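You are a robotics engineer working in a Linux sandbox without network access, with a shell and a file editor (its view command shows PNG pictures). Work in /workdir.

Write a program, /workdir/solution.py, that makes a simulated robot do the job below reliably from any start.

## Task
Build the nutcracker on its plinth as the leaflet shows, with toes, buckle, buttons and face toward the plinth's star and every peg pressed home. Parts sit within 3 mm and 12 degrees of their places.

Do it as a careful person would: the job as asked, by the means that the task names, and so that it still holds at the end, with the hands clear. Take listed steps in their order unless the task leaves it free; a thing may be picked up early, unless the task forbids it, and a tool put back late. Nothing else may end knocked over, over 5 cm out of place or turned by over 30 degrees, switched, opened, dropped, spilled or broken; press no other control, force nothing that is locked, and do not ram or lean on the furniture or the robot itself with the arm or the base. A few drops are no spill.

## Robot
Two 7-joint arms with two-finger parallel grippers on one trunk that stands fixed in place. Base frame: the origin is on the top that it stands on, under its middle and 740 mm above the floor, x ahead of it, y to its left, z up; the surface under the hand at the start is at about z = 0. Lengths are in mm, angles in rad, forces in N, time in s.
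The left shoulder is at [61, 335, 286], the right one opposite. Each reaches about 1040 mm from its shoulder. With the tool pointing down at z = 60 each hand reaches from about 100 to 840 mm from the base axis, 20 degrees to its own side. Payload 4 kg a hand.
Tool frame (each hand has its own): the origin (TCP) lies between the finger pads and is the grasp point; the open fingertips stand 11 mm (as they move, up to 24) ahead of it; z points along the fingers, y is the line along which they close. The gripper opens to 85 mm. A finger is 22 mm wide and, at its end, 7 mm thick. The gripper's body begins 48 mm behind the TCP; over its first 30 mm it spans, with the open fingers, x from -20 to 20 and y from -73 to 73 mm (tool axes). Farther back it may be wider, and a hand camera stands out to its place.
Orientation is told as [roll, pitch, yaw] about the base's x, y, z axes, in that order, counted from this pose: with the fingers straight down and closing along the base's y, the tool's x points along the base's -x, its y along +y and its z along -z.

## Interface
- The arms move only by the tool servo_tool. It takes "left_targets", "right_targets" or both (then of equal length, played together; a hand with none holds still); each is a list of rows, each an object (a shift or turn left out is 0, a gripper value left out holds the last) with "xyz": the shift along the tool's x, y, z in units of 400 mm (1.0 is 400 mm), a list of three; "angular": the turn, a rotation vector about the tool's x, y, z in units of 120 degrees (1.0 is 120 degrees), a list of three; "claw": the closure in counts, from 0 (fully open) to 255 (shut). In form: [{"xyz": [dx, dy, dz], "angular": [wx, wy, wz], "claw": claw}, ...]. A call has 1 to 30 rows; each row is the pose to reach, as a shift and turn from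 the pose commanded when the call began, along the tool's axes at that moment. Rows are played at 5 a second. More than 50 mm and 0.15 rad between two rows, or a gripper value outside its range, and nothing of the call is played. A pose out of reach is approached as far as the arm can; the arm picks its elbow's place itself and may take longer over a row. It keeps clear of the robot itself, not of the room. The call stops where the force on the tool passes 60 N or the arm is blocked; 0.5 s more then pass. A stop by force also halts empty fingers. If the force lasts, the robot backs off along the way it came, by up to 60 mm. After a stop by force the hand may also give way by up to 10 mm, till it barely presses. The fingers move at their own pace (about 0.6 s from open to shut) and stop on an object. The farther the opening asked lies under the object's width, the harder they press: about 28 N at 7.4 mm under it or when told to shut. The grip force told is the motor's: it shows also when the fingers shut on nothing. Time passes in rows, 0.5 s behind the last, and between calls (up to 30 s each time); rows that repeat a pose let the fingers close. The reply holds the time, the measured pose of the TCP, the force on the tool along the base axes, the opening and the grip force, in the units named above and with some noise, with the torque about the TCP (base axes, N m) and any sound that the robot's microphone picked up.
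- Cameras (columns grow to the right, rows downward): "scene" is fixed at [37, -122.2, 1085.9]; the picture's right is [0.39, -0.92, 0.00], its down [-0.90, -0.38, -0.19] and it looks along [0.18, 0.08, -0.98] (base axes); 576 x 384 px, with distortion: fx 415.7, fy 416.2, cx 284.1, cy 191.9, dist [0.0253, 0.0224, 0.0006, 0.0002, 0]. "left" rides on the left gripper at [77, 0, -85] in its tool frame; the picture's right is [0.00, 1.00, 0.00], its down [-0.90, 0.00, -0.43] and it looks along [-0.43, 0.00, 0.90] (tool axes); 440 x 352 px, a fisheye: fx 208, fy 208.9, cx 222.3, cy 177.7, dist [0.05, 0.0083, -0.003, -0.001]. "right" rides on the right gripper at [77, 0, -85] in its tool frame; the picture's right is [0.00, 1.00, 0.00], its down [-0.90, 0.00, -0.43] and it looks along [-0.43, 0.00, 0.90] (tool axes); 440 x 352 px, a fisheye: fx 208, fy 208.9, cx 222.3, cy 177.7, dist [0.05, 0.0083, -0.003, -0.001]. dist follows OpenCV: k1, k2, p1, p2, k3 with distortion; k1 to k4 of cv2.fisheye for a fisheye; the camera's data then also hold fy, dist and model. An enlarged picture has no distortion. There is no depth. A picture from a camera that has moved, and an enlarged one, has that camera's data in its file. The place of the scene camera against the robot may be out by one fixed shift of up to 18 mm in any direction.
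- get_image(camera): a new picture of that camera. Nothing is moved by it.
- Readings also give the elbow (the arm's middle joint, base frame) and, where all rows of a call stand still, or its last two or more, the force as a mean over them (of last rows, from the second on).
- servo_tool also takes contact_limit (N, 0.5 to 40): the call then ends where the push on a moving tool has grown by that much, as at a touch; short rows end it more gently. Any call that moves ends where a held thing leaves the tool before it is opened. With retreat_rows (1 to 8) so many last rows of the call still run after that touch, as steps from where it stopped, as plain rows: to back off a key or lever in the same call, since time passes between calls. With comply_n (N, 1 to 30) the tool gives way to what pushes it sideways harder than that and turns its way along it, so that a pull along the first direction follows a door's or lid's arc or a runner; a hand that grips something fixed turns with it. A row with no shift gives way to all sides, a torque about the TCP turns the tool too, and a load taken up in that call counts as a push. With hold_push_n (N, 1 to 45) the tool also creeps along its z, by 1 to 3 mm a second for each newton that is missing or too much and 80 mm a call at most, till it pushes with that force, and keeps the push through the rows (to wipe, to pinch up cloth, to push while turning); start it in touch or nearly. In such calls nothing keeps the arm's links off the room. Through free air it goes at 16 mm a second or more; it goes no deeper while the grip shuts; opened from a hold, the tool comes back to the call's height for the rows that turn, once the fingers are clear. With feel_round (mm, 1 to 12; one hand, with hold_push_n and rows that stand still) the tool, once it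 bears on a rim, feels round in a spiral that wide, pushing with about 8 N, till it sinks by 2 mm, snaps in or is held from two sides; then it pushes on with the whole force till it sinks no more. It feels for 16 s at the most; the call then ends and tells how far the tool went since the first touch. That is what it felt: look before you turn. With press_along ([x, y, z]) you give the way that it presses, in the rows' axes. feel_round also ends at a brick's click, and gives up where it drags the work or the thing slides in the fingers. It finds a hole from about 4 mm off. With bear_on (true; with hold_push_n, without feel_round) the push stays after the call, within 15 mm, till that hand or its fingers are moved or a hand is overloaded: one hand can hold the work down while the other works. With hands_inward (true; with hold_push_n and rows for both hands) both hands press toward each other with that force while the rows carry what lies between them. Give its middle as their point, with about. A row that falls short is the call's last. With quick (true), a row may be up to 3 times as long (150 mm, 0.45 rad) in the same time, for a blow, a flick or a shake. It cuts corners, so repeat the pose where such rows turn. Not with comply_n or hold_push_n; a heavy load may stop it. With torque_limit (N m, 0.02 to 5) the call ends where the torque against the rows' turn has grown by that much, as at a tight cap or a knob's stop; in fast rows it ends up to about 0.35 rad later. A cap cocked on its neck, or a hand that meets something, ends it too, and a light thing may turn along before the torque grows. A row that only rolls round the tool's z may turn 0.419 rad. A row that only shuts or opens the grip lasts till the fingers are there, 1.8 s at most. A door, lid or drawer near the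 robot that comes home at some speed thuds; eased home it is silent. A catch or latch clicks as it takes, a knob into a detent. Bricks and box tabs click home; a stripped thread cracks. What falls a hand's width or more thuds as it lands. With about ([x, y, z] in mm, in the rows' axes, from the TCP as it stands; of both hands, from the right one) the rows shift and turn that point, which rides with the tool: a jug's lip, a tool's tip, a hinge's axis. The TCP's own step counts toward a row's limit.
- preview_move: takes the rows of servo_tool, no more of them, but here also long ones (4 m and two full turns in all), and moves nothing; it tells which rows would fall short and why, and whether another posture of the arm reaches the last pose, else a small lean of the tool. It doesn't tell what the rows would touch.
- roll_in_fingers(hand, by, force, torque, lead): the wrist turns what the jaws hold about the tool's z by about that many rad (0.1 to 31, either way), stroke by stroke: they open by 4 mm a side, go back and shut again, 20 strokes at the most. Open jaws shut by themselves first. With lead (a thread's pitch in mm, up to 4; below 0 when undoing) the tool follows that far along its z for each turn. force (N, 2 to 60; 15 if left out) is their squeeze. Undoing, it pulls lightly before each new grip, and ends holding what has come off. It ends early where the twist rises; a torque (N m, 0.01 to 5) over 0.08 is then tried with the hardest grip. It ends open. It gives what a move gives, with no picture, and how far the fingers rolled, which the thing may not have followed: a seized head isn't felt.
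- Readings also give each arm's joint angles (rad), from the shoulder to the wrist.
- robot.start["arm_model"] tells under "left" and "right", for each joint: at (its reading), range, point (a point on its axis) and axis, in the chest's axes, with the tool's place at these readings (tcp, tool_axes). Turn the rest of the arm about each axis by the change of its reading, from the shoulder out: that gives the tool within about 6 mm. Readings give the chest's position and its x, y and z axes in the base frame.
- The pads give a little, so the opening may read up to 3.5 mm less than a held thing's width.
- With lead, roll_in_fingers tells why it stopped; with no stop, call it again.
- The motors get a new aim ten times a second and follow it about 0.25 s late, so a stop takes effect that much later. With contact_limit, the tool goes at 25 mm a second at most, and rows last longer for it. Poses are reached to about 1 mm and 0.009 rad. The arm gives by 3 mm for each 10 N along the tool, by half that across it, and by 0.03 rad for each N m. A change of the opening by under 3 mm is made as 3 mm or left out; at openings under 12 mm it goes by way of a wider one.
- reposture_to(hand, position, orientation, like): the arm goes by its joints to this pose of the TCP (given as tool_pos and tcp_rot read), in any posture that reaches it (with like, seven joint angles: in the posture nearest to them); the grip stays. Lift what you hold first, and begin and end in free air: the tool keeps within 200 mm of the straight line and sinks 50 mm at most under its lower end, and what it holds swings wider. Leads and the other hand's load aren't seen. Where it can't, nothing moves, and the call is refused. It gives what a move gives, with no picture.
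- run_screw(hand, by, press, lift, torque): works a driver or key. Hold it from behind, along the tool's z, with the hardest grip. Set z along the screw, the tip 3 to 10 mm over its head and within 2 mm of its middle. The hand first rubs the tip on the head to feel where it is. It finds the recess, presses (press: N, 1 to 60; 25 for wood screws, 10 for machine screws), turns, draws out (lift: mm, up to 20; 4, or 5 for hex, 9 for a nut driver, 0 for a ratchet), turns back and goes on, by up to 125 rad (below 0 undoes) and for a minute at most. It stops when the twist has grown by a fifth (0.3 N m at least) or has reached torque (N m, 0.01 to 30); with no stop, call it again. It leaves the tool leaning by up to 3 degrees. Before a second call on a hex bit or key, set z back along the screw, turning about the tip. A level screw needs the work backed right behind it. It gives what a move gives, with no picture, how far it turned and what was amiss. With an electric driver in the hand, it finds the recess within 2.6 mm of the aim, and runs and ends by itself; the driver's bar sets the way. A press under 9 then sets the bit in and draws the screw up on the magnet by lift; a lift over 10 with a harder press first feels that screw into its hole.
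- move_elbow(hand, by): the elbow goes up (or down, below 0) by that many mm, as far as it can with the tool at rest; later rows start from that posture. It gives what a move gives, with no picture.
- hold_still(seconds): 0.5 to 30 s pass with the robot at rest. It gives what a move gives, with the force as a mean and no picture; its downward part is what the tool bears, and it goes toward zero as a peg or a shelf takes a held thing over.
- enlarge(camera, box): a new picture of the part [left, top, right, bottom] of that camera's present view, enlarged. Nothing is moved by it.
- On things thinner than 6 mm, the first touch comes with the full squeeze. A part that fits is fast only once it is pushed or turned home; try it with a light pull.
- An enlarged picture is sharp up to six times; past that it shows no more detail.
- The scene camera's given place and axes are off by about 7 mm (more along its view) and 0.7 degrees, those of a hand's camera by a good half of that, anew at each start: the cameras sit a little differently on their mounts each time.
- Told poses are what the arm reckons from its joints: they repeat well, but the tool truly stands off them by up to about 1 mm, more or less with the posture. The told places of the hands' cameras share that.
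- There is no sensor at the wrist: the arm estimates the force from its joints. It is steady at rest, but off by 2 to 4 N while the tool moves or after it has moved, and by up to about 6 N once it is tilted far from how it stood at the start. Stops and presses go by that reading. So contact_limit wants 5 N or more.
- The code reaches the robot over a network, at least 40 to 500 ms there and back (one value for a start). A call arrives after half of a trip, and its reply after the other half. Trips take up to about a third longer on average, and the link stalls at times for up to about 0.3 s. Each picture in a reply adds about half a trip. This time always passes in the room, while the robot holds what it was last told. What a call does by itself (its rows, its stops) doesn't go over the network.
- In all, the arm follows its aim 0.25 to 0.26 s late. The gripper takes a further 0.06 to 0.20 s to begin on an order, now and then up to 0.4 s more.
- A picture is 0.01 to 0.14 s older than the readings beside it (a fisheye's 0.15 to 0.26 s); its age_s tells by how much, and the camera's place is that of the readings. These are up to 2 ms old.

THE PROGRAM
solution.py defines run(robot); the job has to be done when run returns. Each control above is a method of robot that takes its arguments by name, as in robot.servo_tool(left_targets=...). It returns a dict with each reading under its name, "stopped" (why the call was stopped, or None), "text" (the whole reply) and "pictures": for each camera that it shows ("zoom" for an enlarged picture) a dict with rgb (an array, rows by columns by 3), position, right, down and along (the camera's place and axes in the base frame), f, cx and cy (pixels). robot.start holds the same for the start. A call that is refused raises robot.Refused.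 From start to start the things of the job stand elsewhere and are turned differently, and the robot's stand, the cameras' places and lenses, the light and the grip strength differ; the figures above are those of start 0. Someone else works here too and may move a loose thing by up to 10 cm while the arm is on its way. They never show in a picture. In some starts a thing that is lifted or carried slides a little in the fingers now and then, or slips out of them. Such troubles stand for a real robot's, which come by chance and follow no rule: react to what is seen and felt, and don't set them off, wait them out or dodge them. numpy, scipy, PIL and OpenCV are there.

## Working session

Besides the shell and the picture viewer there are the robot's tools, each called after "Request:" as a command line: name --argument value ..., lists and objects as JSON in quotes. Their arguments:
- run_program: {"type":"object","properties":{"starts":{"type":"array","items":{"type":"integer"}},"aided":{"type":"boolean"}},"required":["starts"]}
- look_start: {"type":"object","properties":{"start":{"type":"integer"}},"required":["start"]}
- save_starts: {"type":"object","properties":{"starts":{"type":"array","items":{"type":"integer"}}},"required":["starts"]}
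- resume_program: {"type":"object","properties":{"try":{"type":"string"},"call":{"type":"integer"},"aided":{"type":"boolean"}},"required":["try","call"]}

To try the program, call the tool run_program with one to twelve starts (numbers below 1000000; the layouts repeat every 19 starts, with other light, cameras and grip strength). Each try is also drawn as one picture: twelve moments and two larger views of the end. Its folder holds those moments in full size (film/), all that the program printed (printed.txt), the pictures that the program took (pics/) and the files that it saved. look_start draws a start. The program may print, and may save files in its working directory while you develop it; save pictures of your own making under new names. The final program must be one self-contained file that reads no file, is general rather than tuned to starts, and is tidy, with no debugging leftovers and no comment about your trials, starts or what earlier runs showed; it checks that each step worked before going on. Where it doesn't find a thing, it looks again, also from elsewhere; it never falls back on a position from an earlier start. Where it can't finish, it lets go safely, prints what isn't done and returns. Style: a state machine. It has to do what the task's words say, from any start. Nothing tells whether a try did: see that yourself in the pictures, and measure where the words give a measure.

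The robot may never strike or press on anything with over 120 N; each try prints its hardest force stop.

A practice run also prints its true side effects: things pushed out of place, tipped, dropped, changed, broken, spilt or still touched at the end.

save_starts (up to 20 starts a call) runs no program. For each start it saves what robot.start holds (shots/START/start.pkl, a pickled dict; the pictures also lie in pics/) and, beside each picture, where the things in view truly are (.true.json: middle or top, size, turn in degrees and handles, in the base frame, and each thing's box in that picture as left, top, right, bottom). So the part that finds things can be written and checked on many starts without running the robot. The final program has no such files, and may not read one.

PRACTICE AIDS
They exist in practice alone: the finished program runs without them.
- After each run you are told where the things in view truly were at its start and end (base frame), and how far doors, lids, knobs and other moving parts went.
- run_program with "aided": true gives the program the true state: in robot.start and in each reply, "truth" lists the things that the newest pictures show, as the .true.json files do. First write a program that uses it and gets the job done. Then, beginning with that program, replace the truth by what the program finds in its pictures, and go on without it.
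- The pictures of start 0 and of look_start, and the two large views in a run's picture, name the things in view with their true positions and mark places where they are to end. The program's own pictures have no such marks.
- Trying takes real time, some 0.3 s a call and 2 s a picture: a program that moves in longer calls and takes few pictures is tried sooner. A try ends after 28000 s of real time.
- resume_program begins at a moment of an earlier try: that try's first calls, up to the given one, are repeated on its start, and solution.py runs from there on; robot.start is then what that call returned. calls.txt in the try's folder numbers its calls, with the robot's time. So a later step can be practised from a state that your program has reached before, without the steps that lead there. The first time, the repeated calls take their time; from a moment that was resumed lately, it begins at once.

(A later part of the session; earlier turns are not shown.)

Request:
run_program --starts '[108,109,110,111,112,113,114,115,116,117,118,119]'

```text
start 108: the program ran to its end; ended at 1477 s after 796 calls; force stops 0; side effects: none; picture: runs/044_start108/film.png
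truly, at the start (base frame, mm): plinth middle [336.0, -77.0, 12.0], turned -177.0 degrees; belted waist middle [347.0, 163.0, 28.0], turned -179.0 degrees; bent arm middle [447.0, -298.0, 54.0], turned -92.0 degrees; straight arm middle [457.0, -366.0, 49.0], turned -92.0 degrees; long staff middle [453.0, -472.0, 96.0], turned -92.0 degrees; booted leg middle [233.0, 123.0, 10.0], turned 13.0 degrees; booted leg middle [309.0, 235.0, 46.0], turned -90.0 degrees; buttoned coat middle [425.0, 131.0, 34.0], turned -90.0 degrees; bearded head middle [510.0, 453.0, 17.0], turned 57.0 degrees; tall hat middle [304.0, -209.0, 20.0], turned 176.0 degrees; hat plume middle [245.0, -455.0, 8.0], turned -135.0 degrees; toy drum middle [205.0, -377.0, 18.0], turned 73.0 degrees; head board middle [397.0, -375.0, 37.0], turned -92.0 degrees; nutcracker leaflet middle [632.0, -94.0, 133.0], turned -90.0 degrees; body board middle [375.0, 200.0, 8.0], turned -90.0 degrees
truly, at the end (base frame, mm): plinth middle [336.0, -77.0, 12.0], turned -177.0 degrees; belted waist middle [337.0, -88.0, 99.0], turned -177.0 degrees; bent arm middle [369.0, -73.0, 141.0], turned -177.0 degrees; straight arm middle [305.0, -90.0, 136.0], turned -177.0 degrees; long staff middle [375.0, -60.0, 105.0], turned -21.0 degrees; booted leg middle [350.0, -82.0, 55.0], turned -178.0 degrees; booted leg middle [324.0, -84.0, 55.0], turned -175.0 degrees; buttoned coat middle [338.0, -88.0, 131.0], turned -177.0 degrees; bearded head middle [338.0, -88.0, 175.0], turned -177.0 degrees; tall hat middle [338.0, -88.0, 216.0], turned 180.0 degrees; hat plume middle [338.0, -88.0, 251.0], turned -91.0 degrees; toy drum middle [291.0, -57.0, 32.0], turned -172.0 degrees; head board middle [397.0, -375.0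, 37.0], turned -92.0 degrees
The nutcracker is built.

start 109: the program ran to its end; ended at 2149 s after 1015 calls; force stops 0; side effects: none; picture: runs/044_start109/film.png
truly, at the start (base frame, mm): plinth middle [398.0, 4.0, 12.0], turned -22.0 degrees; belted waist middle [343.0, 179.0, 28.0], turned -38.0 degrees; bent arm middle [427.0, -248.0, 54.0], turned -92.0 degrees; straight arm middle [438.0, -316.0, 49.0], turned -92.0 degrees; long staff middle [435.0, -422.0, 96.0], turned -92.0 degrees; booted leg middle [228.0, 192.0, 10.0], turned -156.0 degrees; booted leg middle [309.0, 285.0, 46.0], turned -90.0 degrees; buttoned coat middle [425.0, 181.0, 34.0], turned -90.0 degrees; bearded head middle [551.0, 248.0, 17.0], turned 110.0 degrees; tall hat middle [250.0, -184.0, 20.0], turned 169.0 degrees; hat plume middle [252.0, -399.0, 8.0], turned -47.0 degrees; toy drum middle [222.0, -340.0, 15.0], turned -94.0 degrees; body board middle [375.0, 250.0, 8.0], turned -90.0 degrees; nutcracker leaflet middle [622.0, -13.0, 133.0], turned -92.0 degrees; head board middle [378.0, -325.0, 37.0], turned -92.0 degrees
truly, at the end (base frame, mm): plinth middle [398.0, 4.0, 12.0], turned -22.0 degrees; belted waist middle [403.0, 16.0, 99.0], turned -22.0 degrees; bent arm middle [368.0, 15.0, 141.0], turned -22.0 degrees; straight arm middle [433.0, 3.0, 136.0], turned -22.0 degrees; long staff middle [356.0, 5.0, 105.0], turned -17.0 degrees; booted leg middle [413.0, 5.0, 55.0], turned -22.0 degrees; booted leg middle [389.0, 15.0, 55.0], turned -18.0 degrees; buttoned coat middle [403.0, 15.0, 131.0], turned -22.0 degrees; bearded head middle [403.0, 15.0, 175.0], turned -22.0 degrees; tall hat middle [403.0, 15.0, 216.0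], turned 50.0 degrees; hat plume middle [403.0, 15.0, 251.0], turned -44.0 degrees; toy drum middle [431.0, -33.0, 32.0], turned -176.0 degrees; head board middle [378.0, -325.0, 37.0], turned -92.0 degrees; body board middle [375.0, 250.0, 8.0], turned -90.0 degrees
waist: it has moved
The nutcracker is built.

start 110: the program ran to its end; ended at 1490 s after 785 calls; force stops 0; side effects: none; picture: runs/044_start110/film.png
truly, at the start (base frame, mm): plinth middle [347.0, -26.0, 12.0], turned -169.0 degrees; belted waist middle [380.0, 176.0, 28.0], turned -20.0 degrees; bent arm middle [422.0, -241.0, 54.0], turned -90.0 degrees; straight arm middle [435.0, -308.0, 49.0], turned -90.0 degrees; long staff middle [436.0, -415.0, 96.0], turned -90.0 degrees; booted leg middle [174.0, 147.0, 10.0], turned 150.0 degrees; booted leg middle [309.0, 285.0, 46.0], turned -90.0 degrees; buttoned coat middle [543.0, 260.0, 20.0], turned -103.0 degrees; bearded head middle [425.0, 330.0, 30.0], turned -90.0 degrees; tall hat middle [315.0, -230.0, 31.0], turned -90.0 degrees; hat plume middle [253.0, -331.0, 8.0], turned 158.0 degrees; toy drum middle [157.0, -343.0, 18.0], turned 113.0 degrees; nutcracker leaflet middle [611.0, -48.0, 133.0], turned -90.0 degrees; body board middle [375.0, 250.0, 8.0], turned -90.0 degrees; head board middle [375.0, -320.0, 37.0], turned -90.0 degrees
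truly, at the end (base frame, mm): plinth middle [347.0, -26.0, 12.0], turned -169.0 degrees; belted waist middle [350.0, -38.0, 99.0], turned -169.0 degrees; bent arm middle [379.0, -18.0, 141.0], turned -169.0 degrees; straight arm middle [318.0, -44.0, 136.0], turned -169.0 degrees; long staff middle [385.0, -4.0, 105.0], turned -77.0 degrees; booted leg middle [361.0, -30.0, 55.0], turned -169.0 degrees; booted leg middle [335.0, -35.0, 55.0], turned -169.0 degrees; buttoned coat middle [350.0, -38.0, 131.0], turned -169.0 degrees; bearded head middle [350.0, -38.0, 175.0], turned -168.0 degrees; tall hat middle [350.0, -38.0, 216.0], turned 8.0 degrees; hat plume middle [350.0, -38.0, 251.0], turned -51.0 degrees; toy drum middle [300.0, -12.0, 32.0], turned -127.0 degrees; head board middle [375.0, -320.0, 37.0], turned -90.0 degrees
The nutcracker is built.

start 111: the program ran to its end; ended at 2015 s after 1079 calls; force stops 0; side effects: none; picture: runs/044_start111/film.png
truly, at the start (base frame, mm): plinth middle [367.0, 128.0, 12.0], turned 177.0 degrees; belted waist middle [343.0, 419.0, 28.0], turned 91.0 degrees; bent arm middle [422.0, -41.0, 54.0], turned -90.0 degrees; straight arm middle [435.0, -108.0, 49.0], turned -90.0 degrees; long staff middle [435.0, -215.0, 96.0], turned -90.0 degrees; booted leg middle [199.0, 310.0, 10.0], turned -159.0 degrees; booted leg middle [220.0, 453.0, 10.0], turned -110.0 degrees; buttoned coat middle [426.0, 382.0, 34.0], turned -91.0 degrees; bearded head middle [428.0, 531.0, 30.0], turned -91.0 degrees; tall hat middle [160.0, -230.0, 20.0], turned -91.0 degrees; hat plume middle [315.0, -190.0, 24.0], turned -90.0 degrees; toy drum middle [164.0, -134.0, 18.0], turned -102.0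 degrees; nutcracker leaflet middle [626.0, 232.0, 133.0], turned -88.0 degrees; head board middle [375.0, -120.0, 37.0], turned -90.0 degrees; body board middle [377.0, 452.0, 8.0], turned -91.0 degrees
truly, at the end (base frame, mm): plinth middle [368.0, 128.0, 12.0], turned 177.0 degrees; belted waist middle [367.0, 116.0, 99.0], turned 178.0 degrees; bent arm middle [400.0, 128.0, 141.0], turned 178.0 degrees; straight arm middle [335.0, 117.0, 136.0], turned 178.0 degrees; long staff middle [281.0, -307.0, 96.0], turned -96.0 degrees; booted leg middle [354.0, 122.0, 55.0], turned 179.0 degrees; booted leg middle [380.0, 121.0, 55.0], turned 178.0 degrees; buttoned coat middle [368.0, 116.0, 131.0], turned 178.0 degrees; bearded head middle [368.0, 116.0, 175.0], turned 179.0 degrees; tall hat middle [368.0, 115.0, 216.0], turned 67.0 degrees; hat plume middle [222.0, -179.0, 23.0], turned -174.0 degrees; toy drum middle [325.0, 152.0, 32.0], turned -24.0 degrees; body board middle [377.0, 452.0, 8.0], turned -91.0 degrees
waist: it has moved
hat: it is not where it was seen
plume: stopped in row 4 (left hand): the held thing left the tool; the commanded pose is now the measured one
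plume: stopped in row 8 (right hand): the force on the tool changed by as much as was asked; the commanded pose now lies on the row's line, as far along as the tool got
plume: stopped in row 7 (right hand): the force on the tool changed by as much as was asked; the commanded pose now lies on the row's line, as far along as the tool got
plume: stopped in row 8 (left hand): the force on the tool changed by as much as was asked; the commanded pose now lies on the row's line, as far along as the tool got
plume: stopped in row 8 (right hand): the force on the tool changed by as much as was asked; the commanded pose now lies on the row's line, as far along as the tool got
plume: stopped in row 7 (right hand): the force on the tool changed by as much as was asked; the commanded pose now lies on the row's line, as far along as the tool got
plume: stopped in row 8 (right hand): the force on the tool changed by as much as was asked; the commanded pose now lies on the row's line, as far along as the tool got
plume: stopped in row 8 (left hand): the force on the tool changed by as much as was asked; the commanded pose now lies on the row's line, as far along as the tool got
plume: stopped in row 8 (right hand): the force on the tool changed by as much as was asked; the commanded pose now lies on the row's line, as far along as the tool got
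plume: stopped in row 8 (left hand): the force on the tool changed by as much as was asked; the commanded pose now lies on the row's line, as far along as the tool got
plume: stopped in row 9 (left hand): the force on the tool changed by as much as was asked; the commanded pose now lies on the row's line, as far along as the tool got
plume: stopped in row 8 (left hand): the force on the tool changed by as much as was asked; the commanded pose now lies on the row's line, as far along as the tool got
plume: stopped in row 8 (left hand): the force on the tool changed by as much as was asked; the commanded pose now lies on the row's line, as far along as the tool got
plume: stopped in row 7 (left hand): the force on the tool changed by as much as was asked; the commanded pose now lies on the row's line, as far along as the tool got
Not done: plume, staff

start 112: the program ran to its end; ended at 1445 s after 841 calls; force stops 0; side effects: none; picture: runs/044_start112/film.png
truly, at the start (base frame, mm): plinth middle [312.0, -38.0, 12.0], turned 42.0 degrees; belted waist middle [270.0, 185.0, 28.0], turned -90.0 degrees; bent arm middle [358.0, -239.0, 54.0], turned -84.0 degrees; straight arm middle [379.0, -304.0, 49.0], turned -84.0 degrees; long staff middle [391.0, -410.0, 96.0], turned -84.0 degrees; booted leg middle [196.0, 308.0, 10.0], turned 6.0 degrees; booted leg middle [259.0, 285.0, 46.0], turned -90.0 degrees; buttoned coat middle [375.0, 181.0, 34.0], turned -90.0 degrees; bearded head middle [375.0, 330.0, 30.0], turned -90.0 degrees; tall hat middle [164.0, -256.0, 20.0], turned 160.0 degrees; hat plume middle [201.0, -364.0, 8.0], turned 159.0 degrees; toy drum middle [260.0, -318.0, 23.0], turned -84.0 degrees; nutcracker leaflet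 middle [566.0, -10.0, 133.0], turned -88.0 degrees; head board middle [321.0, -322.0, 37.0], turned -84.0 degrees; body board middle [325.0, 250.0, 8.0], turned -90.0 degrees
truly, at the end (base frame, mm): plinth middle [312.0, -38.0, 12.0], turned 42.0 degrees; belted waist middle [304.0, -29.0, 99.0], turned 42.0 degrees; bent arm middle [289.0, -61.0, 141.0], turned 42.0 degrees; straight arm middle [328.0, -8.0, 136.0], turned 42.0 degrees; long staff middle [292.0, -77.0, 105.0], turned -105.0 degrees; booted leg middle [317.0, -25.0, 55.0], turned 45.0 degrees; booted leg middle [298.0, -42.0, 55.0], turned 42.0 degrees; buttoned coat middle [304.0, -29.0, 131.0], turned 42.0 degrees; bearded head middle [304.0, -29.0, 175.0], turned 43.0 degrees; tall hat middle [304.0, -29.0, 216.0], turned -94.0 degrees; hat plume middle [304.0, -29.0, 251.0], turned 169.0 degrees; toy drum middle [359.0, -25.0, 32.0], turned 155.0 degrees; head board middle [320.0, -322.0, 37.0], turned -84.0 degrees; body board middle [325.0, 250.0, 8.0], turned -90.0 degrees
The nutcracker is built.

start 113: the program ran to its end; ended at 1758 s after 936 calls; force stops 0; side effects: none; picture: runs/044_start113/film.png
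truly, at the start (base frame, mm): plinth middle [343.0, 40.0, 12.0], turned -12.0 degrees; belted waist middle [275.0, 291.0, 28.0], turned -127.0 degrees; bent arm middle [368.0, -175.0, 54.0], turned -89.0 degrees; straight arm middle [382.0, -242.0, 49.0], turned -89.0 degrees; long staff middle [383.0, -348.0, 96.0], turned -89.0 degrees; booted leg middle [259.0, 395.0, 46.0], turned -90.0 degrees; booted leg middle [150.0, 357.0, 10.0], turned -100.0 degrees; buttoned coat middle [374.0, 126.0, 20.0], turned -10.0 degrees; bearded head middle [502.0, 455.0, 17.0], turned 149.0 degrees; tall hat middle [121.0, -233.0, 20.0], turned 10.0 degrees; hat plume middle [165.0, -277.0, 8.0], turned -121.0 degrees; toy drum middle [168.0, -325.0, 15.0], turned 89.0 degrees; nutcracker leaflet middle [559.0, 35.0, 133.0], turned -87.0 degrees; head board middle [322.0, -254.0, 37.0], turned -89.0 degrees; body board middle [325.0, 300.0, 8.0], turned -90.0 degrees
truly, at the end (base frame, mm): plinth middle [344.0, 40.0, 12.0], turned -12.0 degrees; belted waist middle [346.0, 52.0, 99.0], turned -13.0 degrees; bent arm middle [312.0, 46.0, 141.0], turned -13.0 degrees; straight arm middle [378.0, 45.0, 136.0], turned -13.0 degrees; long staff middle [301.0, 34.0, 105.0], turned -144.0 degrees; booted leg middle [357.0, 44.0, 55.0], turned -14.0 degrees; booted leg middle [332.0, 49.0, 55.0], turned -11.0 degrees; buttoned coat middle [346.0, 52.0, 131.0], turned -13.0 degrees; bearded head middle [346.0, 52.0, 175.0], turned -12.0 degrees; tall hat middle [346.0, 52.0, 216.0], turned 52.0 degrees; hat plume middle [346.0, 52.0, 251.0], turned 105.0 degrees; toy drum middle [382.0, 9.0, 32.0], turned 99.0 degrees; body board middle [325.0, 300.0, 8.0], turned -90.0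 degrees; head board middle [322.0, -254.0, 37.0], turned -89.0 degrees
The nutcracker is built.

start 114: the program ran to its end; ended at 1437 s after 760 calls; force stops 0; side effects: none; picture: runs/044_start114/film.png
truly, at the start (base frame, mm): plinth middle [317.0, -23.0, 12.0], turned -45.0 degrees; belted waist middle [345.0, 176.0, 28.0], turned -42.0 degrees; bent arm middle [419.0, -241.0, 54.0], turned -87.0 degrees; straight arm middle [437.0, -308.0, 49.0], turned -87.0 degrees; long staff middle [443.0, -414.0, 96.0], turned -87.0 degrees; booted leg middle [190.0, 389.0, 10.0], turned 97.0 degrees; booted leg middle [306.0, 267.0, 46.0], turned -95.0 degrees; buttoned coat middle [413.0, 155.0, 34.0], turned -95.0 degrees; bearded head middle [468.0, 414.0, 17.0], turned 161.0 degrees; tall hat middle [154.0, -191.0, 20.0], turned -118.0 degrees; hat plume middle [215.0, -328.0, 8.0], turned -118.0 degrees; toy drum middle [317.0, -316.0, 23.0], turned -87.0 degrees; head board middle [378.0, -323.0, 37.0], turned -87.0 degrees; nutcracker leaflet middle [621.0, -4.0, 133.0], turned -90.0 degrees; body board middle [369.0, 227.0, 8.0], turned -95.0 degrees
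truly, at the end (base frame, mm): plinth middle [317.0, -23.0, 12.0], turned -45.0 degrees; belted waist middle [325.0, -14.0, 99.0], turned -45.0 degrees; bent arm middle [293.0, 0.0, 141.0], turned -45.0 degrees; straight arm middle [348.0, -36.0, 136.0], turned -45.0 degrees; long staff middle [277.0, -4.0, 105.0], turned 37.0 degrees; booted leg middle [312.0, -9.0, 55.0], turned -43.0 degrees; booted leg middle [331.0, -27.0, 55.0], turned -44.0 degrees; buttoned coat middle [325.0, -14.0, 131.0], turned -45.0 degrees; bearded head middle [325.0, -14.0, 175.0], turned -46.0 degrees; tall hat middle [325.0, -14.0, 216.0], turned -170.0 degrees; hat plume middle [325.0, -14.0, 251.0], turned 59.0 degrees; toy drum middle [333.0, -69.0, 32.0], turned 3.0 degrees; head board middle [378.0, -323.0, 37.0], turned -87.0 degrees
The nutcracker is built.

start 115: the program ran to its end; ended at 1618 s after 821 calls; force stops 0; side effects: none; picture: runs/044_start115/film.png
truly, at the start (base frame, mm): plinth middle [386.0, -29.0, 12.0], turned -87.0 degrees; belted waist middle [394.0, 262.0, 28.0], turned 75.0 degrees; bent arm middle [422.0, -241.0, 54.0], turned -90.0 degrees; straight arm middle [435.0, -308.0, 49.0], turned -90.0 degrees; long staff middle [435.0, -415.0, 96.0], turned -90.0 degrees; booted leg middle [195.0, 405.0, 10.0], turned 44.0 degrees; booted leg middle [309.0, 285.0, 46.0], turned -90.0 degrees; buttoned coat middle [425.0, 181.0, 34.0], turned -90.0 degrees; bearded head middle [588.0, 329.0, 17.0], turned 165.0 degrees; tall hat middle [199.0, -241.0, 20.0], turned -164.0 degrees; hat plume middle [222.0, -333.0, 8.0], turned -82.0 degrees; toy drum middle [315.0, -310.0, 23.0], turned -90.0 degrees; nutcracker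 leaflet middle [627.0, 59.0, 133.0], turned -91.0 degrees; body board middle [375.0, 250.0, 8.0], turned -90.0 degrees; head board middle [375.0, -320.0, 37.0], turned -90.0 degrees
truly, at the end (base frame, mm): plinth middle [386.0, -30.0, 12.0], turned -87.0 degrees; belted waist middle [399.0, -29.0, 99.0], turned -86.0 degrees; bent arm middle [383.0, 3.0, 141.0], turned -86.0 degrees; straight arm middle [401.0, -61.0, 136.0], turned -86.0 degrees; long staff middle [369.0, 9.0, 105.0], turned -46.0 degrees; booted leg middle [394.0, -42.0, 55.0], turned -87.0 degrees; booted leg middle [392.0, -16.0, 55.0], turned -86.0 degrees; buttoned coat middle [399.0, -29.0, 131.0], turned -86.0 degrees; bearded head middle [399.0, -29.0, 175.0], turned -86.0 degrees; tall hat middle [399.0, -29.0, 216.0], turned 87.0 degrees; hat plume middle [399.0, -29.0, 251.0], turned 51.0 degrees; toy drum middle [367.0, -75.0, 32.0], turned -48.0 degrees; head board middle [375.0, -320.0, 37.0], turned -90.0 degrees
The nutcracker is built.

start 116: the program ran to its end; ended at 1709 s after 830 calls; force stops 0; side effects: none; picture: runs/044_start116/film.png
truly, at the start (base frame, mm): plinth middle [202.0, 107.0, 12.0], turned 125.0 degrees; belted waist middle [275.0, 378.0, 28.0], turned 13.0 degrees; bent arm middle [326.0, -150.0, 54.0], turned -93.0 degrees; straight arm middle [336.0, -217.0, 49.0], turned -93.0 degrees; long staff middle [331.0, -324.0, 96.0], turned -93.0 degrees; booted leg middle [38.0, 467.0, 10.0], turned -46.0 degrees; booted leg middle [209.0, 385.0, 46.0], turned -90.0 degrees; buttoned coat middle [325.0, 281.0, 34.0], turned -90.0 degrees; bearded head middle [350.0, 553.0, 17.0], turned 176.0 degrees; tall hat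 middle [136.0, -176.0, 20.0], turned 84.0 degrees; hat plume middle [146.0, -279.0, 8.0], turned -36.0 degrees; toy drum middle [216.0, -213.0, 23.0], turned -93.0 degrees; nutcracker leaflet middle [519.0, 118.0, 133.0], turned -90.0 degrees; head board middle [275.0, -226.0, 37.0], turned -93.0 degrees; body board middle [275.0, 350.0, 8.0], turned -90.0 degrees
truly, at the end (base frame, mm): plinth middle [202.0, 108.0, 12.0], turned 125.0 degrees; belted waist middle [192.0, 101.0, 99.0], turned 125.0 degrees; bent arm middle [222.0, 82.0, 141.0], turned 125.0 degrees; straight arm middle [174.0, 127.0, 136.0], turned 125.0 degrees; long staff middle [238.0, 83.0, 105.0], turned -112.0 degrees; booted leg middle [190.0, 115.0, 55.0], turned 124.0 degrees; booted leg middle [204.0, 93.0, 55.0], turned 123.0 degrees; buttoned coat middle [192.0, 101.0, 131.0], turned 125.0 degrees; bearded head middle [192.0, 101.0, 175.0], turned 124.0 degrees; tall hat middle [192.0, 101.0, 216.0], turned 179.0 degrees; hat plume middle [192.0, 101.0, 251.0], turned 12.0 degrees; toy drum middle [195.0, 156.0, 32.0], turned -132.0 degrees; body board middle [275.0, 350.0, 8.0], turned -90.0 degrees
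The nutcracker is built.

start 117: the program ran to its end; ended at 2811 s after 1360 calls; force stops 1, the hardest at 60 N; side effects: none; picture: runs/044_start117/film.png
truly, at the start (base frame, mm): plinth middle [400.0, -69.0, 12.0], turned -144.0 degrees; belted waist middle [299.0, 190.0, 28.0], turned -14.0 degrees; bent arm middle [425.0, -233.0, 54.0], turned -87.0 degrees; straight arm middle [442.0, -299.0, 49.0], turned -87.0 degrees; long staff middle [448.0, -405.0, 96.0], turned -87.0 degrees; booted leg middle [301.0, 339.0, 46.0], turned -85.0 degrees; booted leg middle [306.0, 279.0, 46.0], turned -85.0 degrees; buttoned coat middle [429.0, 185.0, 34.0], turned -85.0 degrees; bearded head middle [442.0, 63.0, 17.0], turned 2.0 degrees; tall hat middle [210.0, -183.0, 20.0], turned 179.0 degrees; hat plume middle [245.0, -368.0, 8.0], turned 154.0 degrees; toy drum middle [168.0, -336.0, 18.0], turned -100.0 degrees; nutcracker leaflet middle [616.0, -46.0, 133.0], turned -90.0 degrees; head board middle [383.0, -314.0, 37.0], turned -87.0 degrees; body board middle [374.0, 250.0, 8.0], turned -85.0 degrees
truly, at the end (base frame, mm): plinth middle [400.0, -69.0, 12.0], turned -144.0 degrees; belted waist middle [407.0, -79.0, 99.0], turned -143.0 degrees; bent arm middle [425.0, -49.0, 141.0], turned -143.0 degrees; straight arm middle [382.0, -99.0, 136.0], turned -143.0 degrees; long staff middle [610.0, -359.0, 96.0], turned -82.0 degrees; booted leg middle [394.0, -82.0, 55.0], turned -144.0 degrees; booted leg middle [415.0, -66.0, 55.0], turned -144.0 degrees; buttoned coat middle [407.0, -79.0, 131.0], turned -143.0 degrees; bearded head middle [407.0, -79.0, 175.0], turned -142.0 degrees; tall hat middle [407.0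, -79.0, 216.0], turned -174.0 degrees; hat plume middle [747.0, 524.0, -19.0], turned 149.0 degrees; toy drum middle [352.0, -77.0, 32.0], turned 43.0 degrees
plume: stopped in row 4 (right hand): the held thing left the tool; the commanded pose is now the measured one
plume: it is not where it was seen
plume: the fingers did not close on it
plume: stopped in row 4 (right hand): the held thing left the tool; the commanded pose is now the measured one
plume: it is not where it was seen
plume: it is not where it was seen
plume: it is not where it was seen
plume: it is not where it was seen
plume: it is not where it was seen
plume: it is not where it was seen
plume: it is not where it was seen
plume: it is not where it was seen
plume: it is not where it was seen
Not done: plume, staff

start 118: the program ran to its end; ended at 1595 s after 851 calls; force stops 0; side effects: none; picture: runs/044_start118/film.png
truly, at the start (base frame, mm): plinth middle [386.0, 37.0, 12.0], turned 68.0 degrees; belted waist middle [366.0, 357.0, 28.0], turned 127.0 degrees; bent arm middle [422.0, -141.0, 54.0], turned -90.0 degrees; straight arm middle [435.0, -208.0, 49.0], turned -90.0 degrees; long staff middle [435.0, -315.0, 96.0], turned -90.0 degrees; booted leg middle [172.0, 188.0, 10.0], turned -143.0 degrees; booted leg middle [212.0, 322.0, 10.0], turned -97.0 degrees; buttoned coat middle [506.0, 210.0, 27.0], turned 86.0 degrees; bearded head middle [346.0, 538.0, 17.0], turned 2.0 degrees; tall hat middle [236.0, -112.0, 20.0], turned -92.0 degrees; hat plume middle [315.0, -290.0, 24.0], turned -90.0 degrees; toy drum middle [127.0, -246.0, 18.0], turned -31.0 degrees; nutcracker leaflet middle [625.0, 65.0, 133.0], turned -90.0 degrees; head board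 middle [375.0, -220.0, 37.0], turned -90.0 degrees; body board middle [375.0, 350.0, 8.0], turned -90.0 degrees
truly, at the end (base frame, mm): plinth middle [386.0, 37.0, 12.0], turned 68.0 degrees; belted waist middle [375.0, 42.0, 99.0], turned 68.0 degrees; bent arm middle [376.0, 6.0, 141.0], turned 68.0 degrees; straight arm middle [387.0, 71.0, 136.0], turned 68.0 degrees; long staff middle [386.0, -6.0, 105.0], turned -104.0 degrees; booted leg middle [385.0, 52.0, 55.0], turned 69.0 degrees; booted leg middle [375.0, 27.0, 55.0], turned 69.0 degrees; buttoned coat middle [375.0, 41.0, 131.0], turned 68.0 degrees; bearded head middle [375.0, 41.0, 175.0], turned 68.0 degrees; tall hat middle [375.0, 41.0, 216.0], turned 55.0 degrees; hat plume middle [375.0, 41.0, 251.0], turned 38.0 degrees; toy drum middle [423.0, 70.0, 32.0], turned 19.0 degrees; body board middle [375.0, 350.0, 8.0], turned -90.0 degrees
second leg: stopped in row 8 (right hand): the held thing left the tool; the commanded pose is now the measured one
The nutcracker is built.

start 119: the program ran to its end; ended at 1555 s after 834 calls; force stops 0; side effects: none; picture: runs/044_start119/film.png
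truly, at the start (base frame, mm): plinth middle [235.0, 97.0, 12.0], turned 56.0 degrees; belted waist middle [216.0, 285.0, 28.0], turned 29.0 degrees; bent arm middle [372.0, -141.0, 54.0], turned -90.0 degrees; straight arm middle [385.0, -209.0, 49.0], turned -90.0 degrees; long staff middle [385.0, -315.0, 96.0], turned -90.0 degrees; booted leg middle [184.0, 350.0, 10.0], turned -167.0 degrees; booted leg middle [260.0, 385.0, 46.0], turned -90.0 degrees; buttoned coat middle [375.0, 281.0, 34.0], turned -90.0 degrees; bearded head middle [475.0, 463.0, 17.0], turned -83.0 degrees; tall hat middle [165.0, -82.0, 20.0], turned -4.0 degrees; hat plume middle [177.0, -240.0, 8.0], turned 19.0 degrees; toy drum middle [265.0, -210.0, 23.0], turned -90.0 degrees; head board middle [325.0, -220.0, 37.0], turned -90.0 degrees; nutcracker leaflet middle [577.0, 75.0, 133.0], turned -91.0 degrees; body board middle [325.0, 350.0, 8.0], turned -90.0 degrees
truly, at the end (base frame, mm): plinth middle [236.0, 96.0, 12.0], turned 56.0 degrees; belted waist middle [225.0, 103.0, 99.0], turned 55.0 degrees; bent arm middle [218.0, 69.0, 141.0], turned 55.0 degrees; straight arm middle [244.0, 130.0, 136.0], turned 55.0 degrees; long staff middle [224.0, 55.0, 105.0], turned -97.0 degrees; booted leg middle [237.0, 111.0, 55.0], turned 56.0 degrees; booted leg middle [223.0, 89.0, 55.0], turned 56.0 degrees; buttoned coat middle [225.0, 103.0, 131.0], turned 55.0 degrees; bearded head middle [225.0, 103.0, 175.0], turned 55.0 degrees; tall hat middle [225.0, 103.0, 216.0], turned 4.0 degrees; hat plume middle [225.0, 103.0, 251.0], turned 41.0 degrees; toy drum middle [279.0, 120.0, 32.0], turned -91.0 degrees; body board middle [325.0, 350.0, 8.0], turned -90.0 degrees
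first leg: the hand fell short
The nutcracker is built.
```

```bash
cd /workdir/runs; ls 044_start111 044_start117; ls 044_start111/pics | wc -l; ls 044_start117/pics | wc -l; cat 044_start117/printed.txt | cut -c1-200; head -5 044_start117/calls.txt | cut -c1-300
```

```text
044_start111:
calls.txt
film
film.png
pics
printed.txt
solution.py

044_start117:
calls.txt
film
film.png
pics
printed.txt
solution.py
358
558
plume: stopped in row 4 (right hand): the held thing left the tool; the commanded pose is now the measured one
plume: it is not where it was seen
plume: the fingers did not close on it
plume: stopped in row 4 (right hand): the held thing left the tool; the commanded pose is now the measured one
plume: it is not where it was seen
plume: it is not where it was seen
plume: it is not where it was seen
plume: it is not where it was seen
plume: it is not where it was seen
plume: it is not where it was seen
plume: it is not where it was seen
plume: it is not where it was seen
plume: it is not where it was seen
Not done: plume, staff
1 1.4 s servo_tool
2 3.8 s reposture_to
3 5.1 s hold_still
4 5.3 s enlarge
5 7.7 s reposture_to
```

View /workdir/runs/044_start111/film.png

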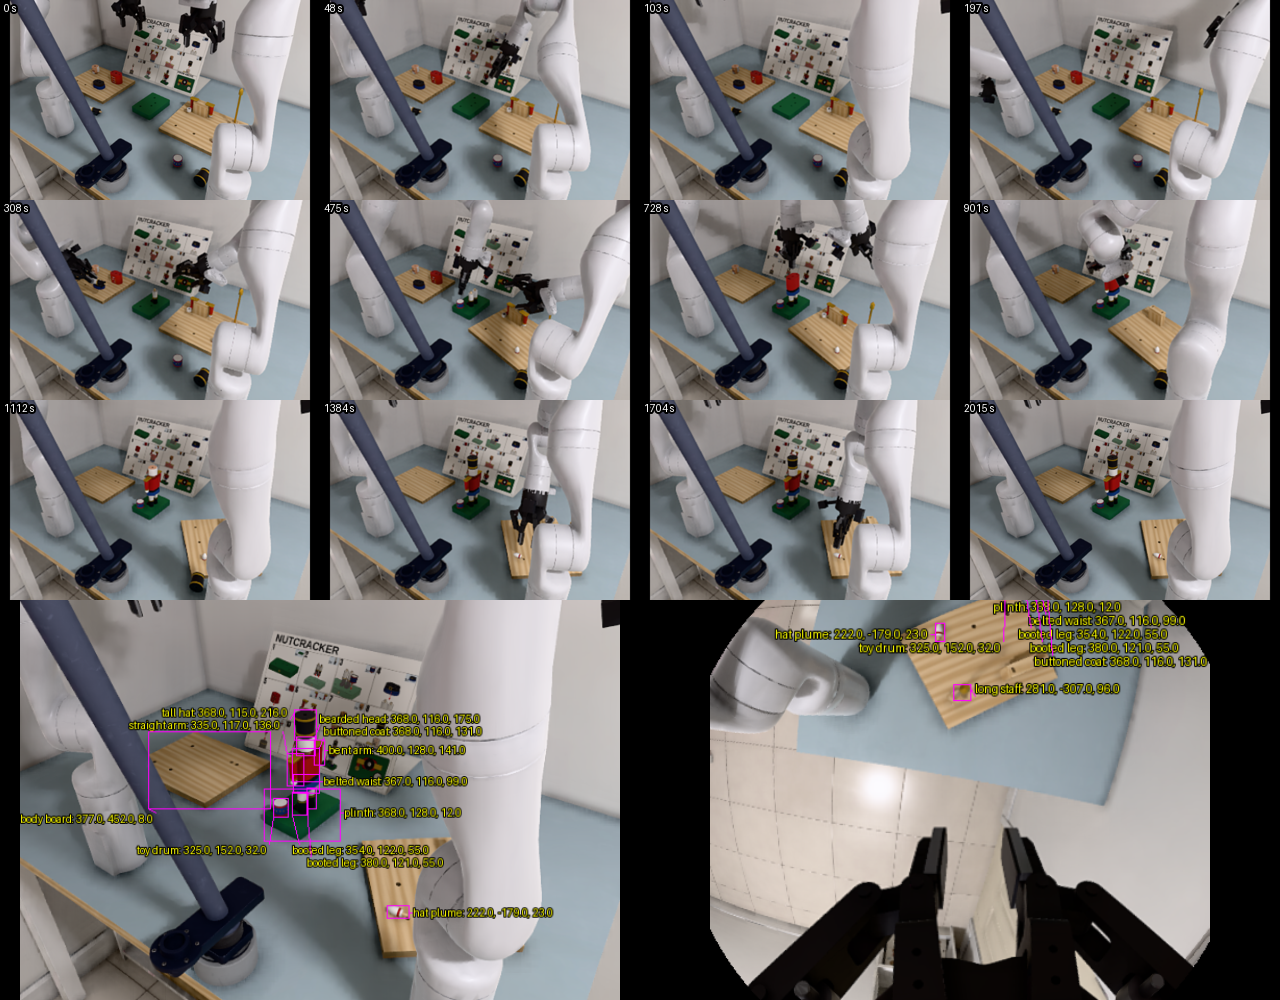

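View /workdir/runs/044_start117/film.png

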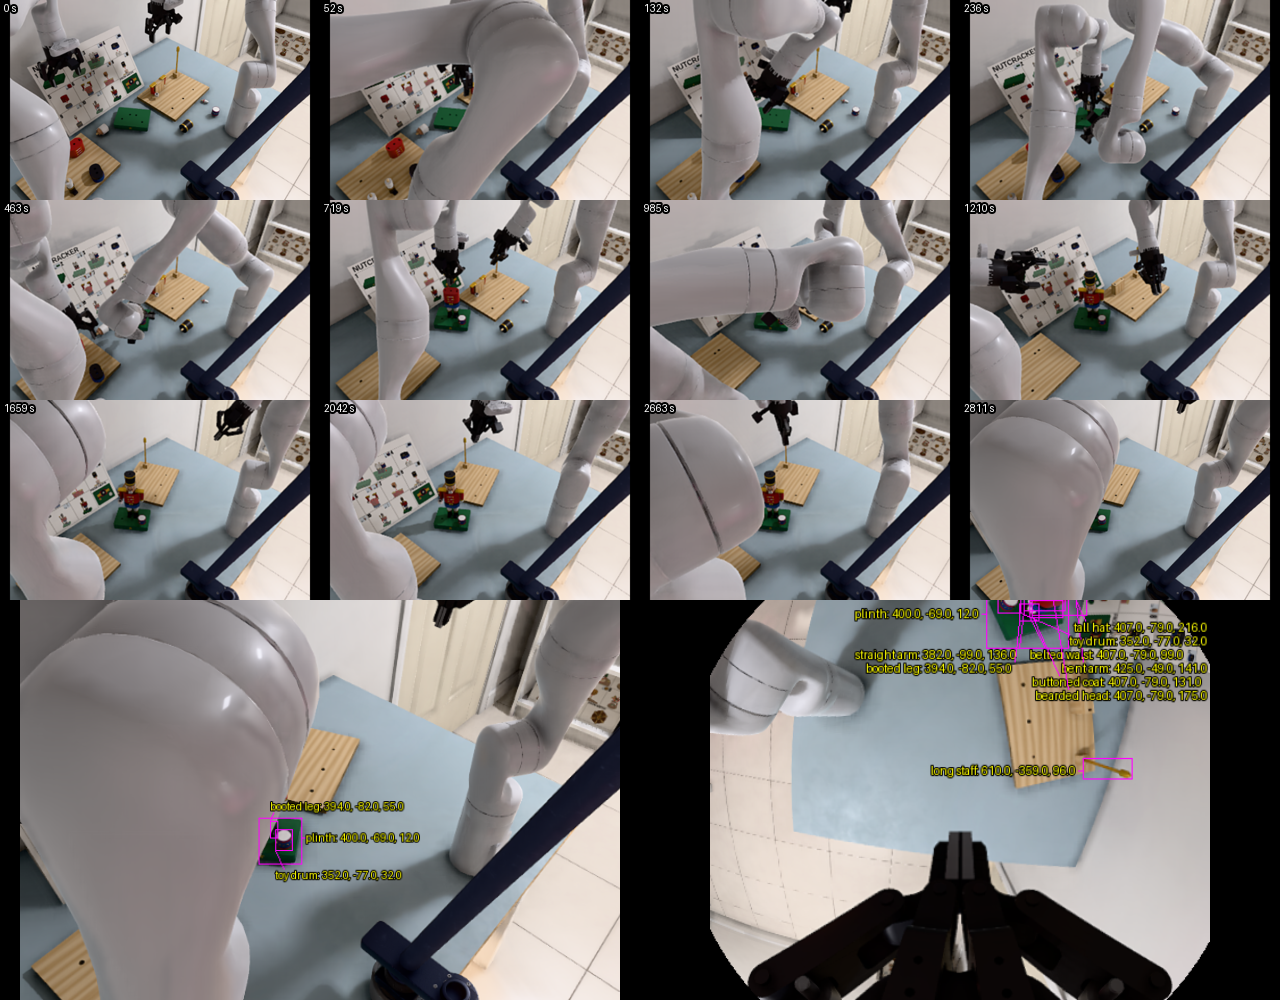

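```bash
cd /workdir/runs; ls 044_start111/film 044_start117/film; ls 044_start111/pics | head -30; awk '{print $4}' 044_start111/calls.txt | sort | uniq -c; sed -n 1,3p 044_start111/calls.txt; grep -v -E 'servo_tool$|reposture_to$|hold_still$|enlarge$|get_image$|preview_move$' 044_start117/calls.txt | head -20
```

```text
044_start111/film:
00_0s.png
01_48s.png
02_103s.png
03_197s.png
04_308s.png
05_475s.png
06_728s.png
07_901s.png
08_1112s.png
09_1384s.png
10_1704s.png
11_2015s.png

044_start117/film:
00_0s.png
01_52s.png
02_132s.png
03_236s.png
04_463s.png
05_719s.png
06_985s.png
07_1210s.png
08_1659s.png
09_2042s.png
10_2663s.png
11_2811s.png
000_left.json
000_left.png
000_right.json
000_right.png
000_scene.json
000_scene.png
005_zoom.json
005_zoom.png
008_zoom.json
008_zoom.png
012_zoom.json
012_zoom.png
016_zoom.json
016_zoom.png
019_zoom.json
019_zoom.png
023_zoom.json
023_zoom.png
026_zoom.json
026_zoom.png
030_zoom.json
030_zoom.png
037_zoom.json
037_zoom.png
042_zoom.json
042_zoom.png
045_zoom.json
045_zoom.png
052_zoom.json
052_zoom.png
    176 enlarge
    157 hold_still
    382 reposture_to
    359 servo_tool
1 2.5 s reposture_to
2 4.8 s reposture_to
3 5.8 s hold_still
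```

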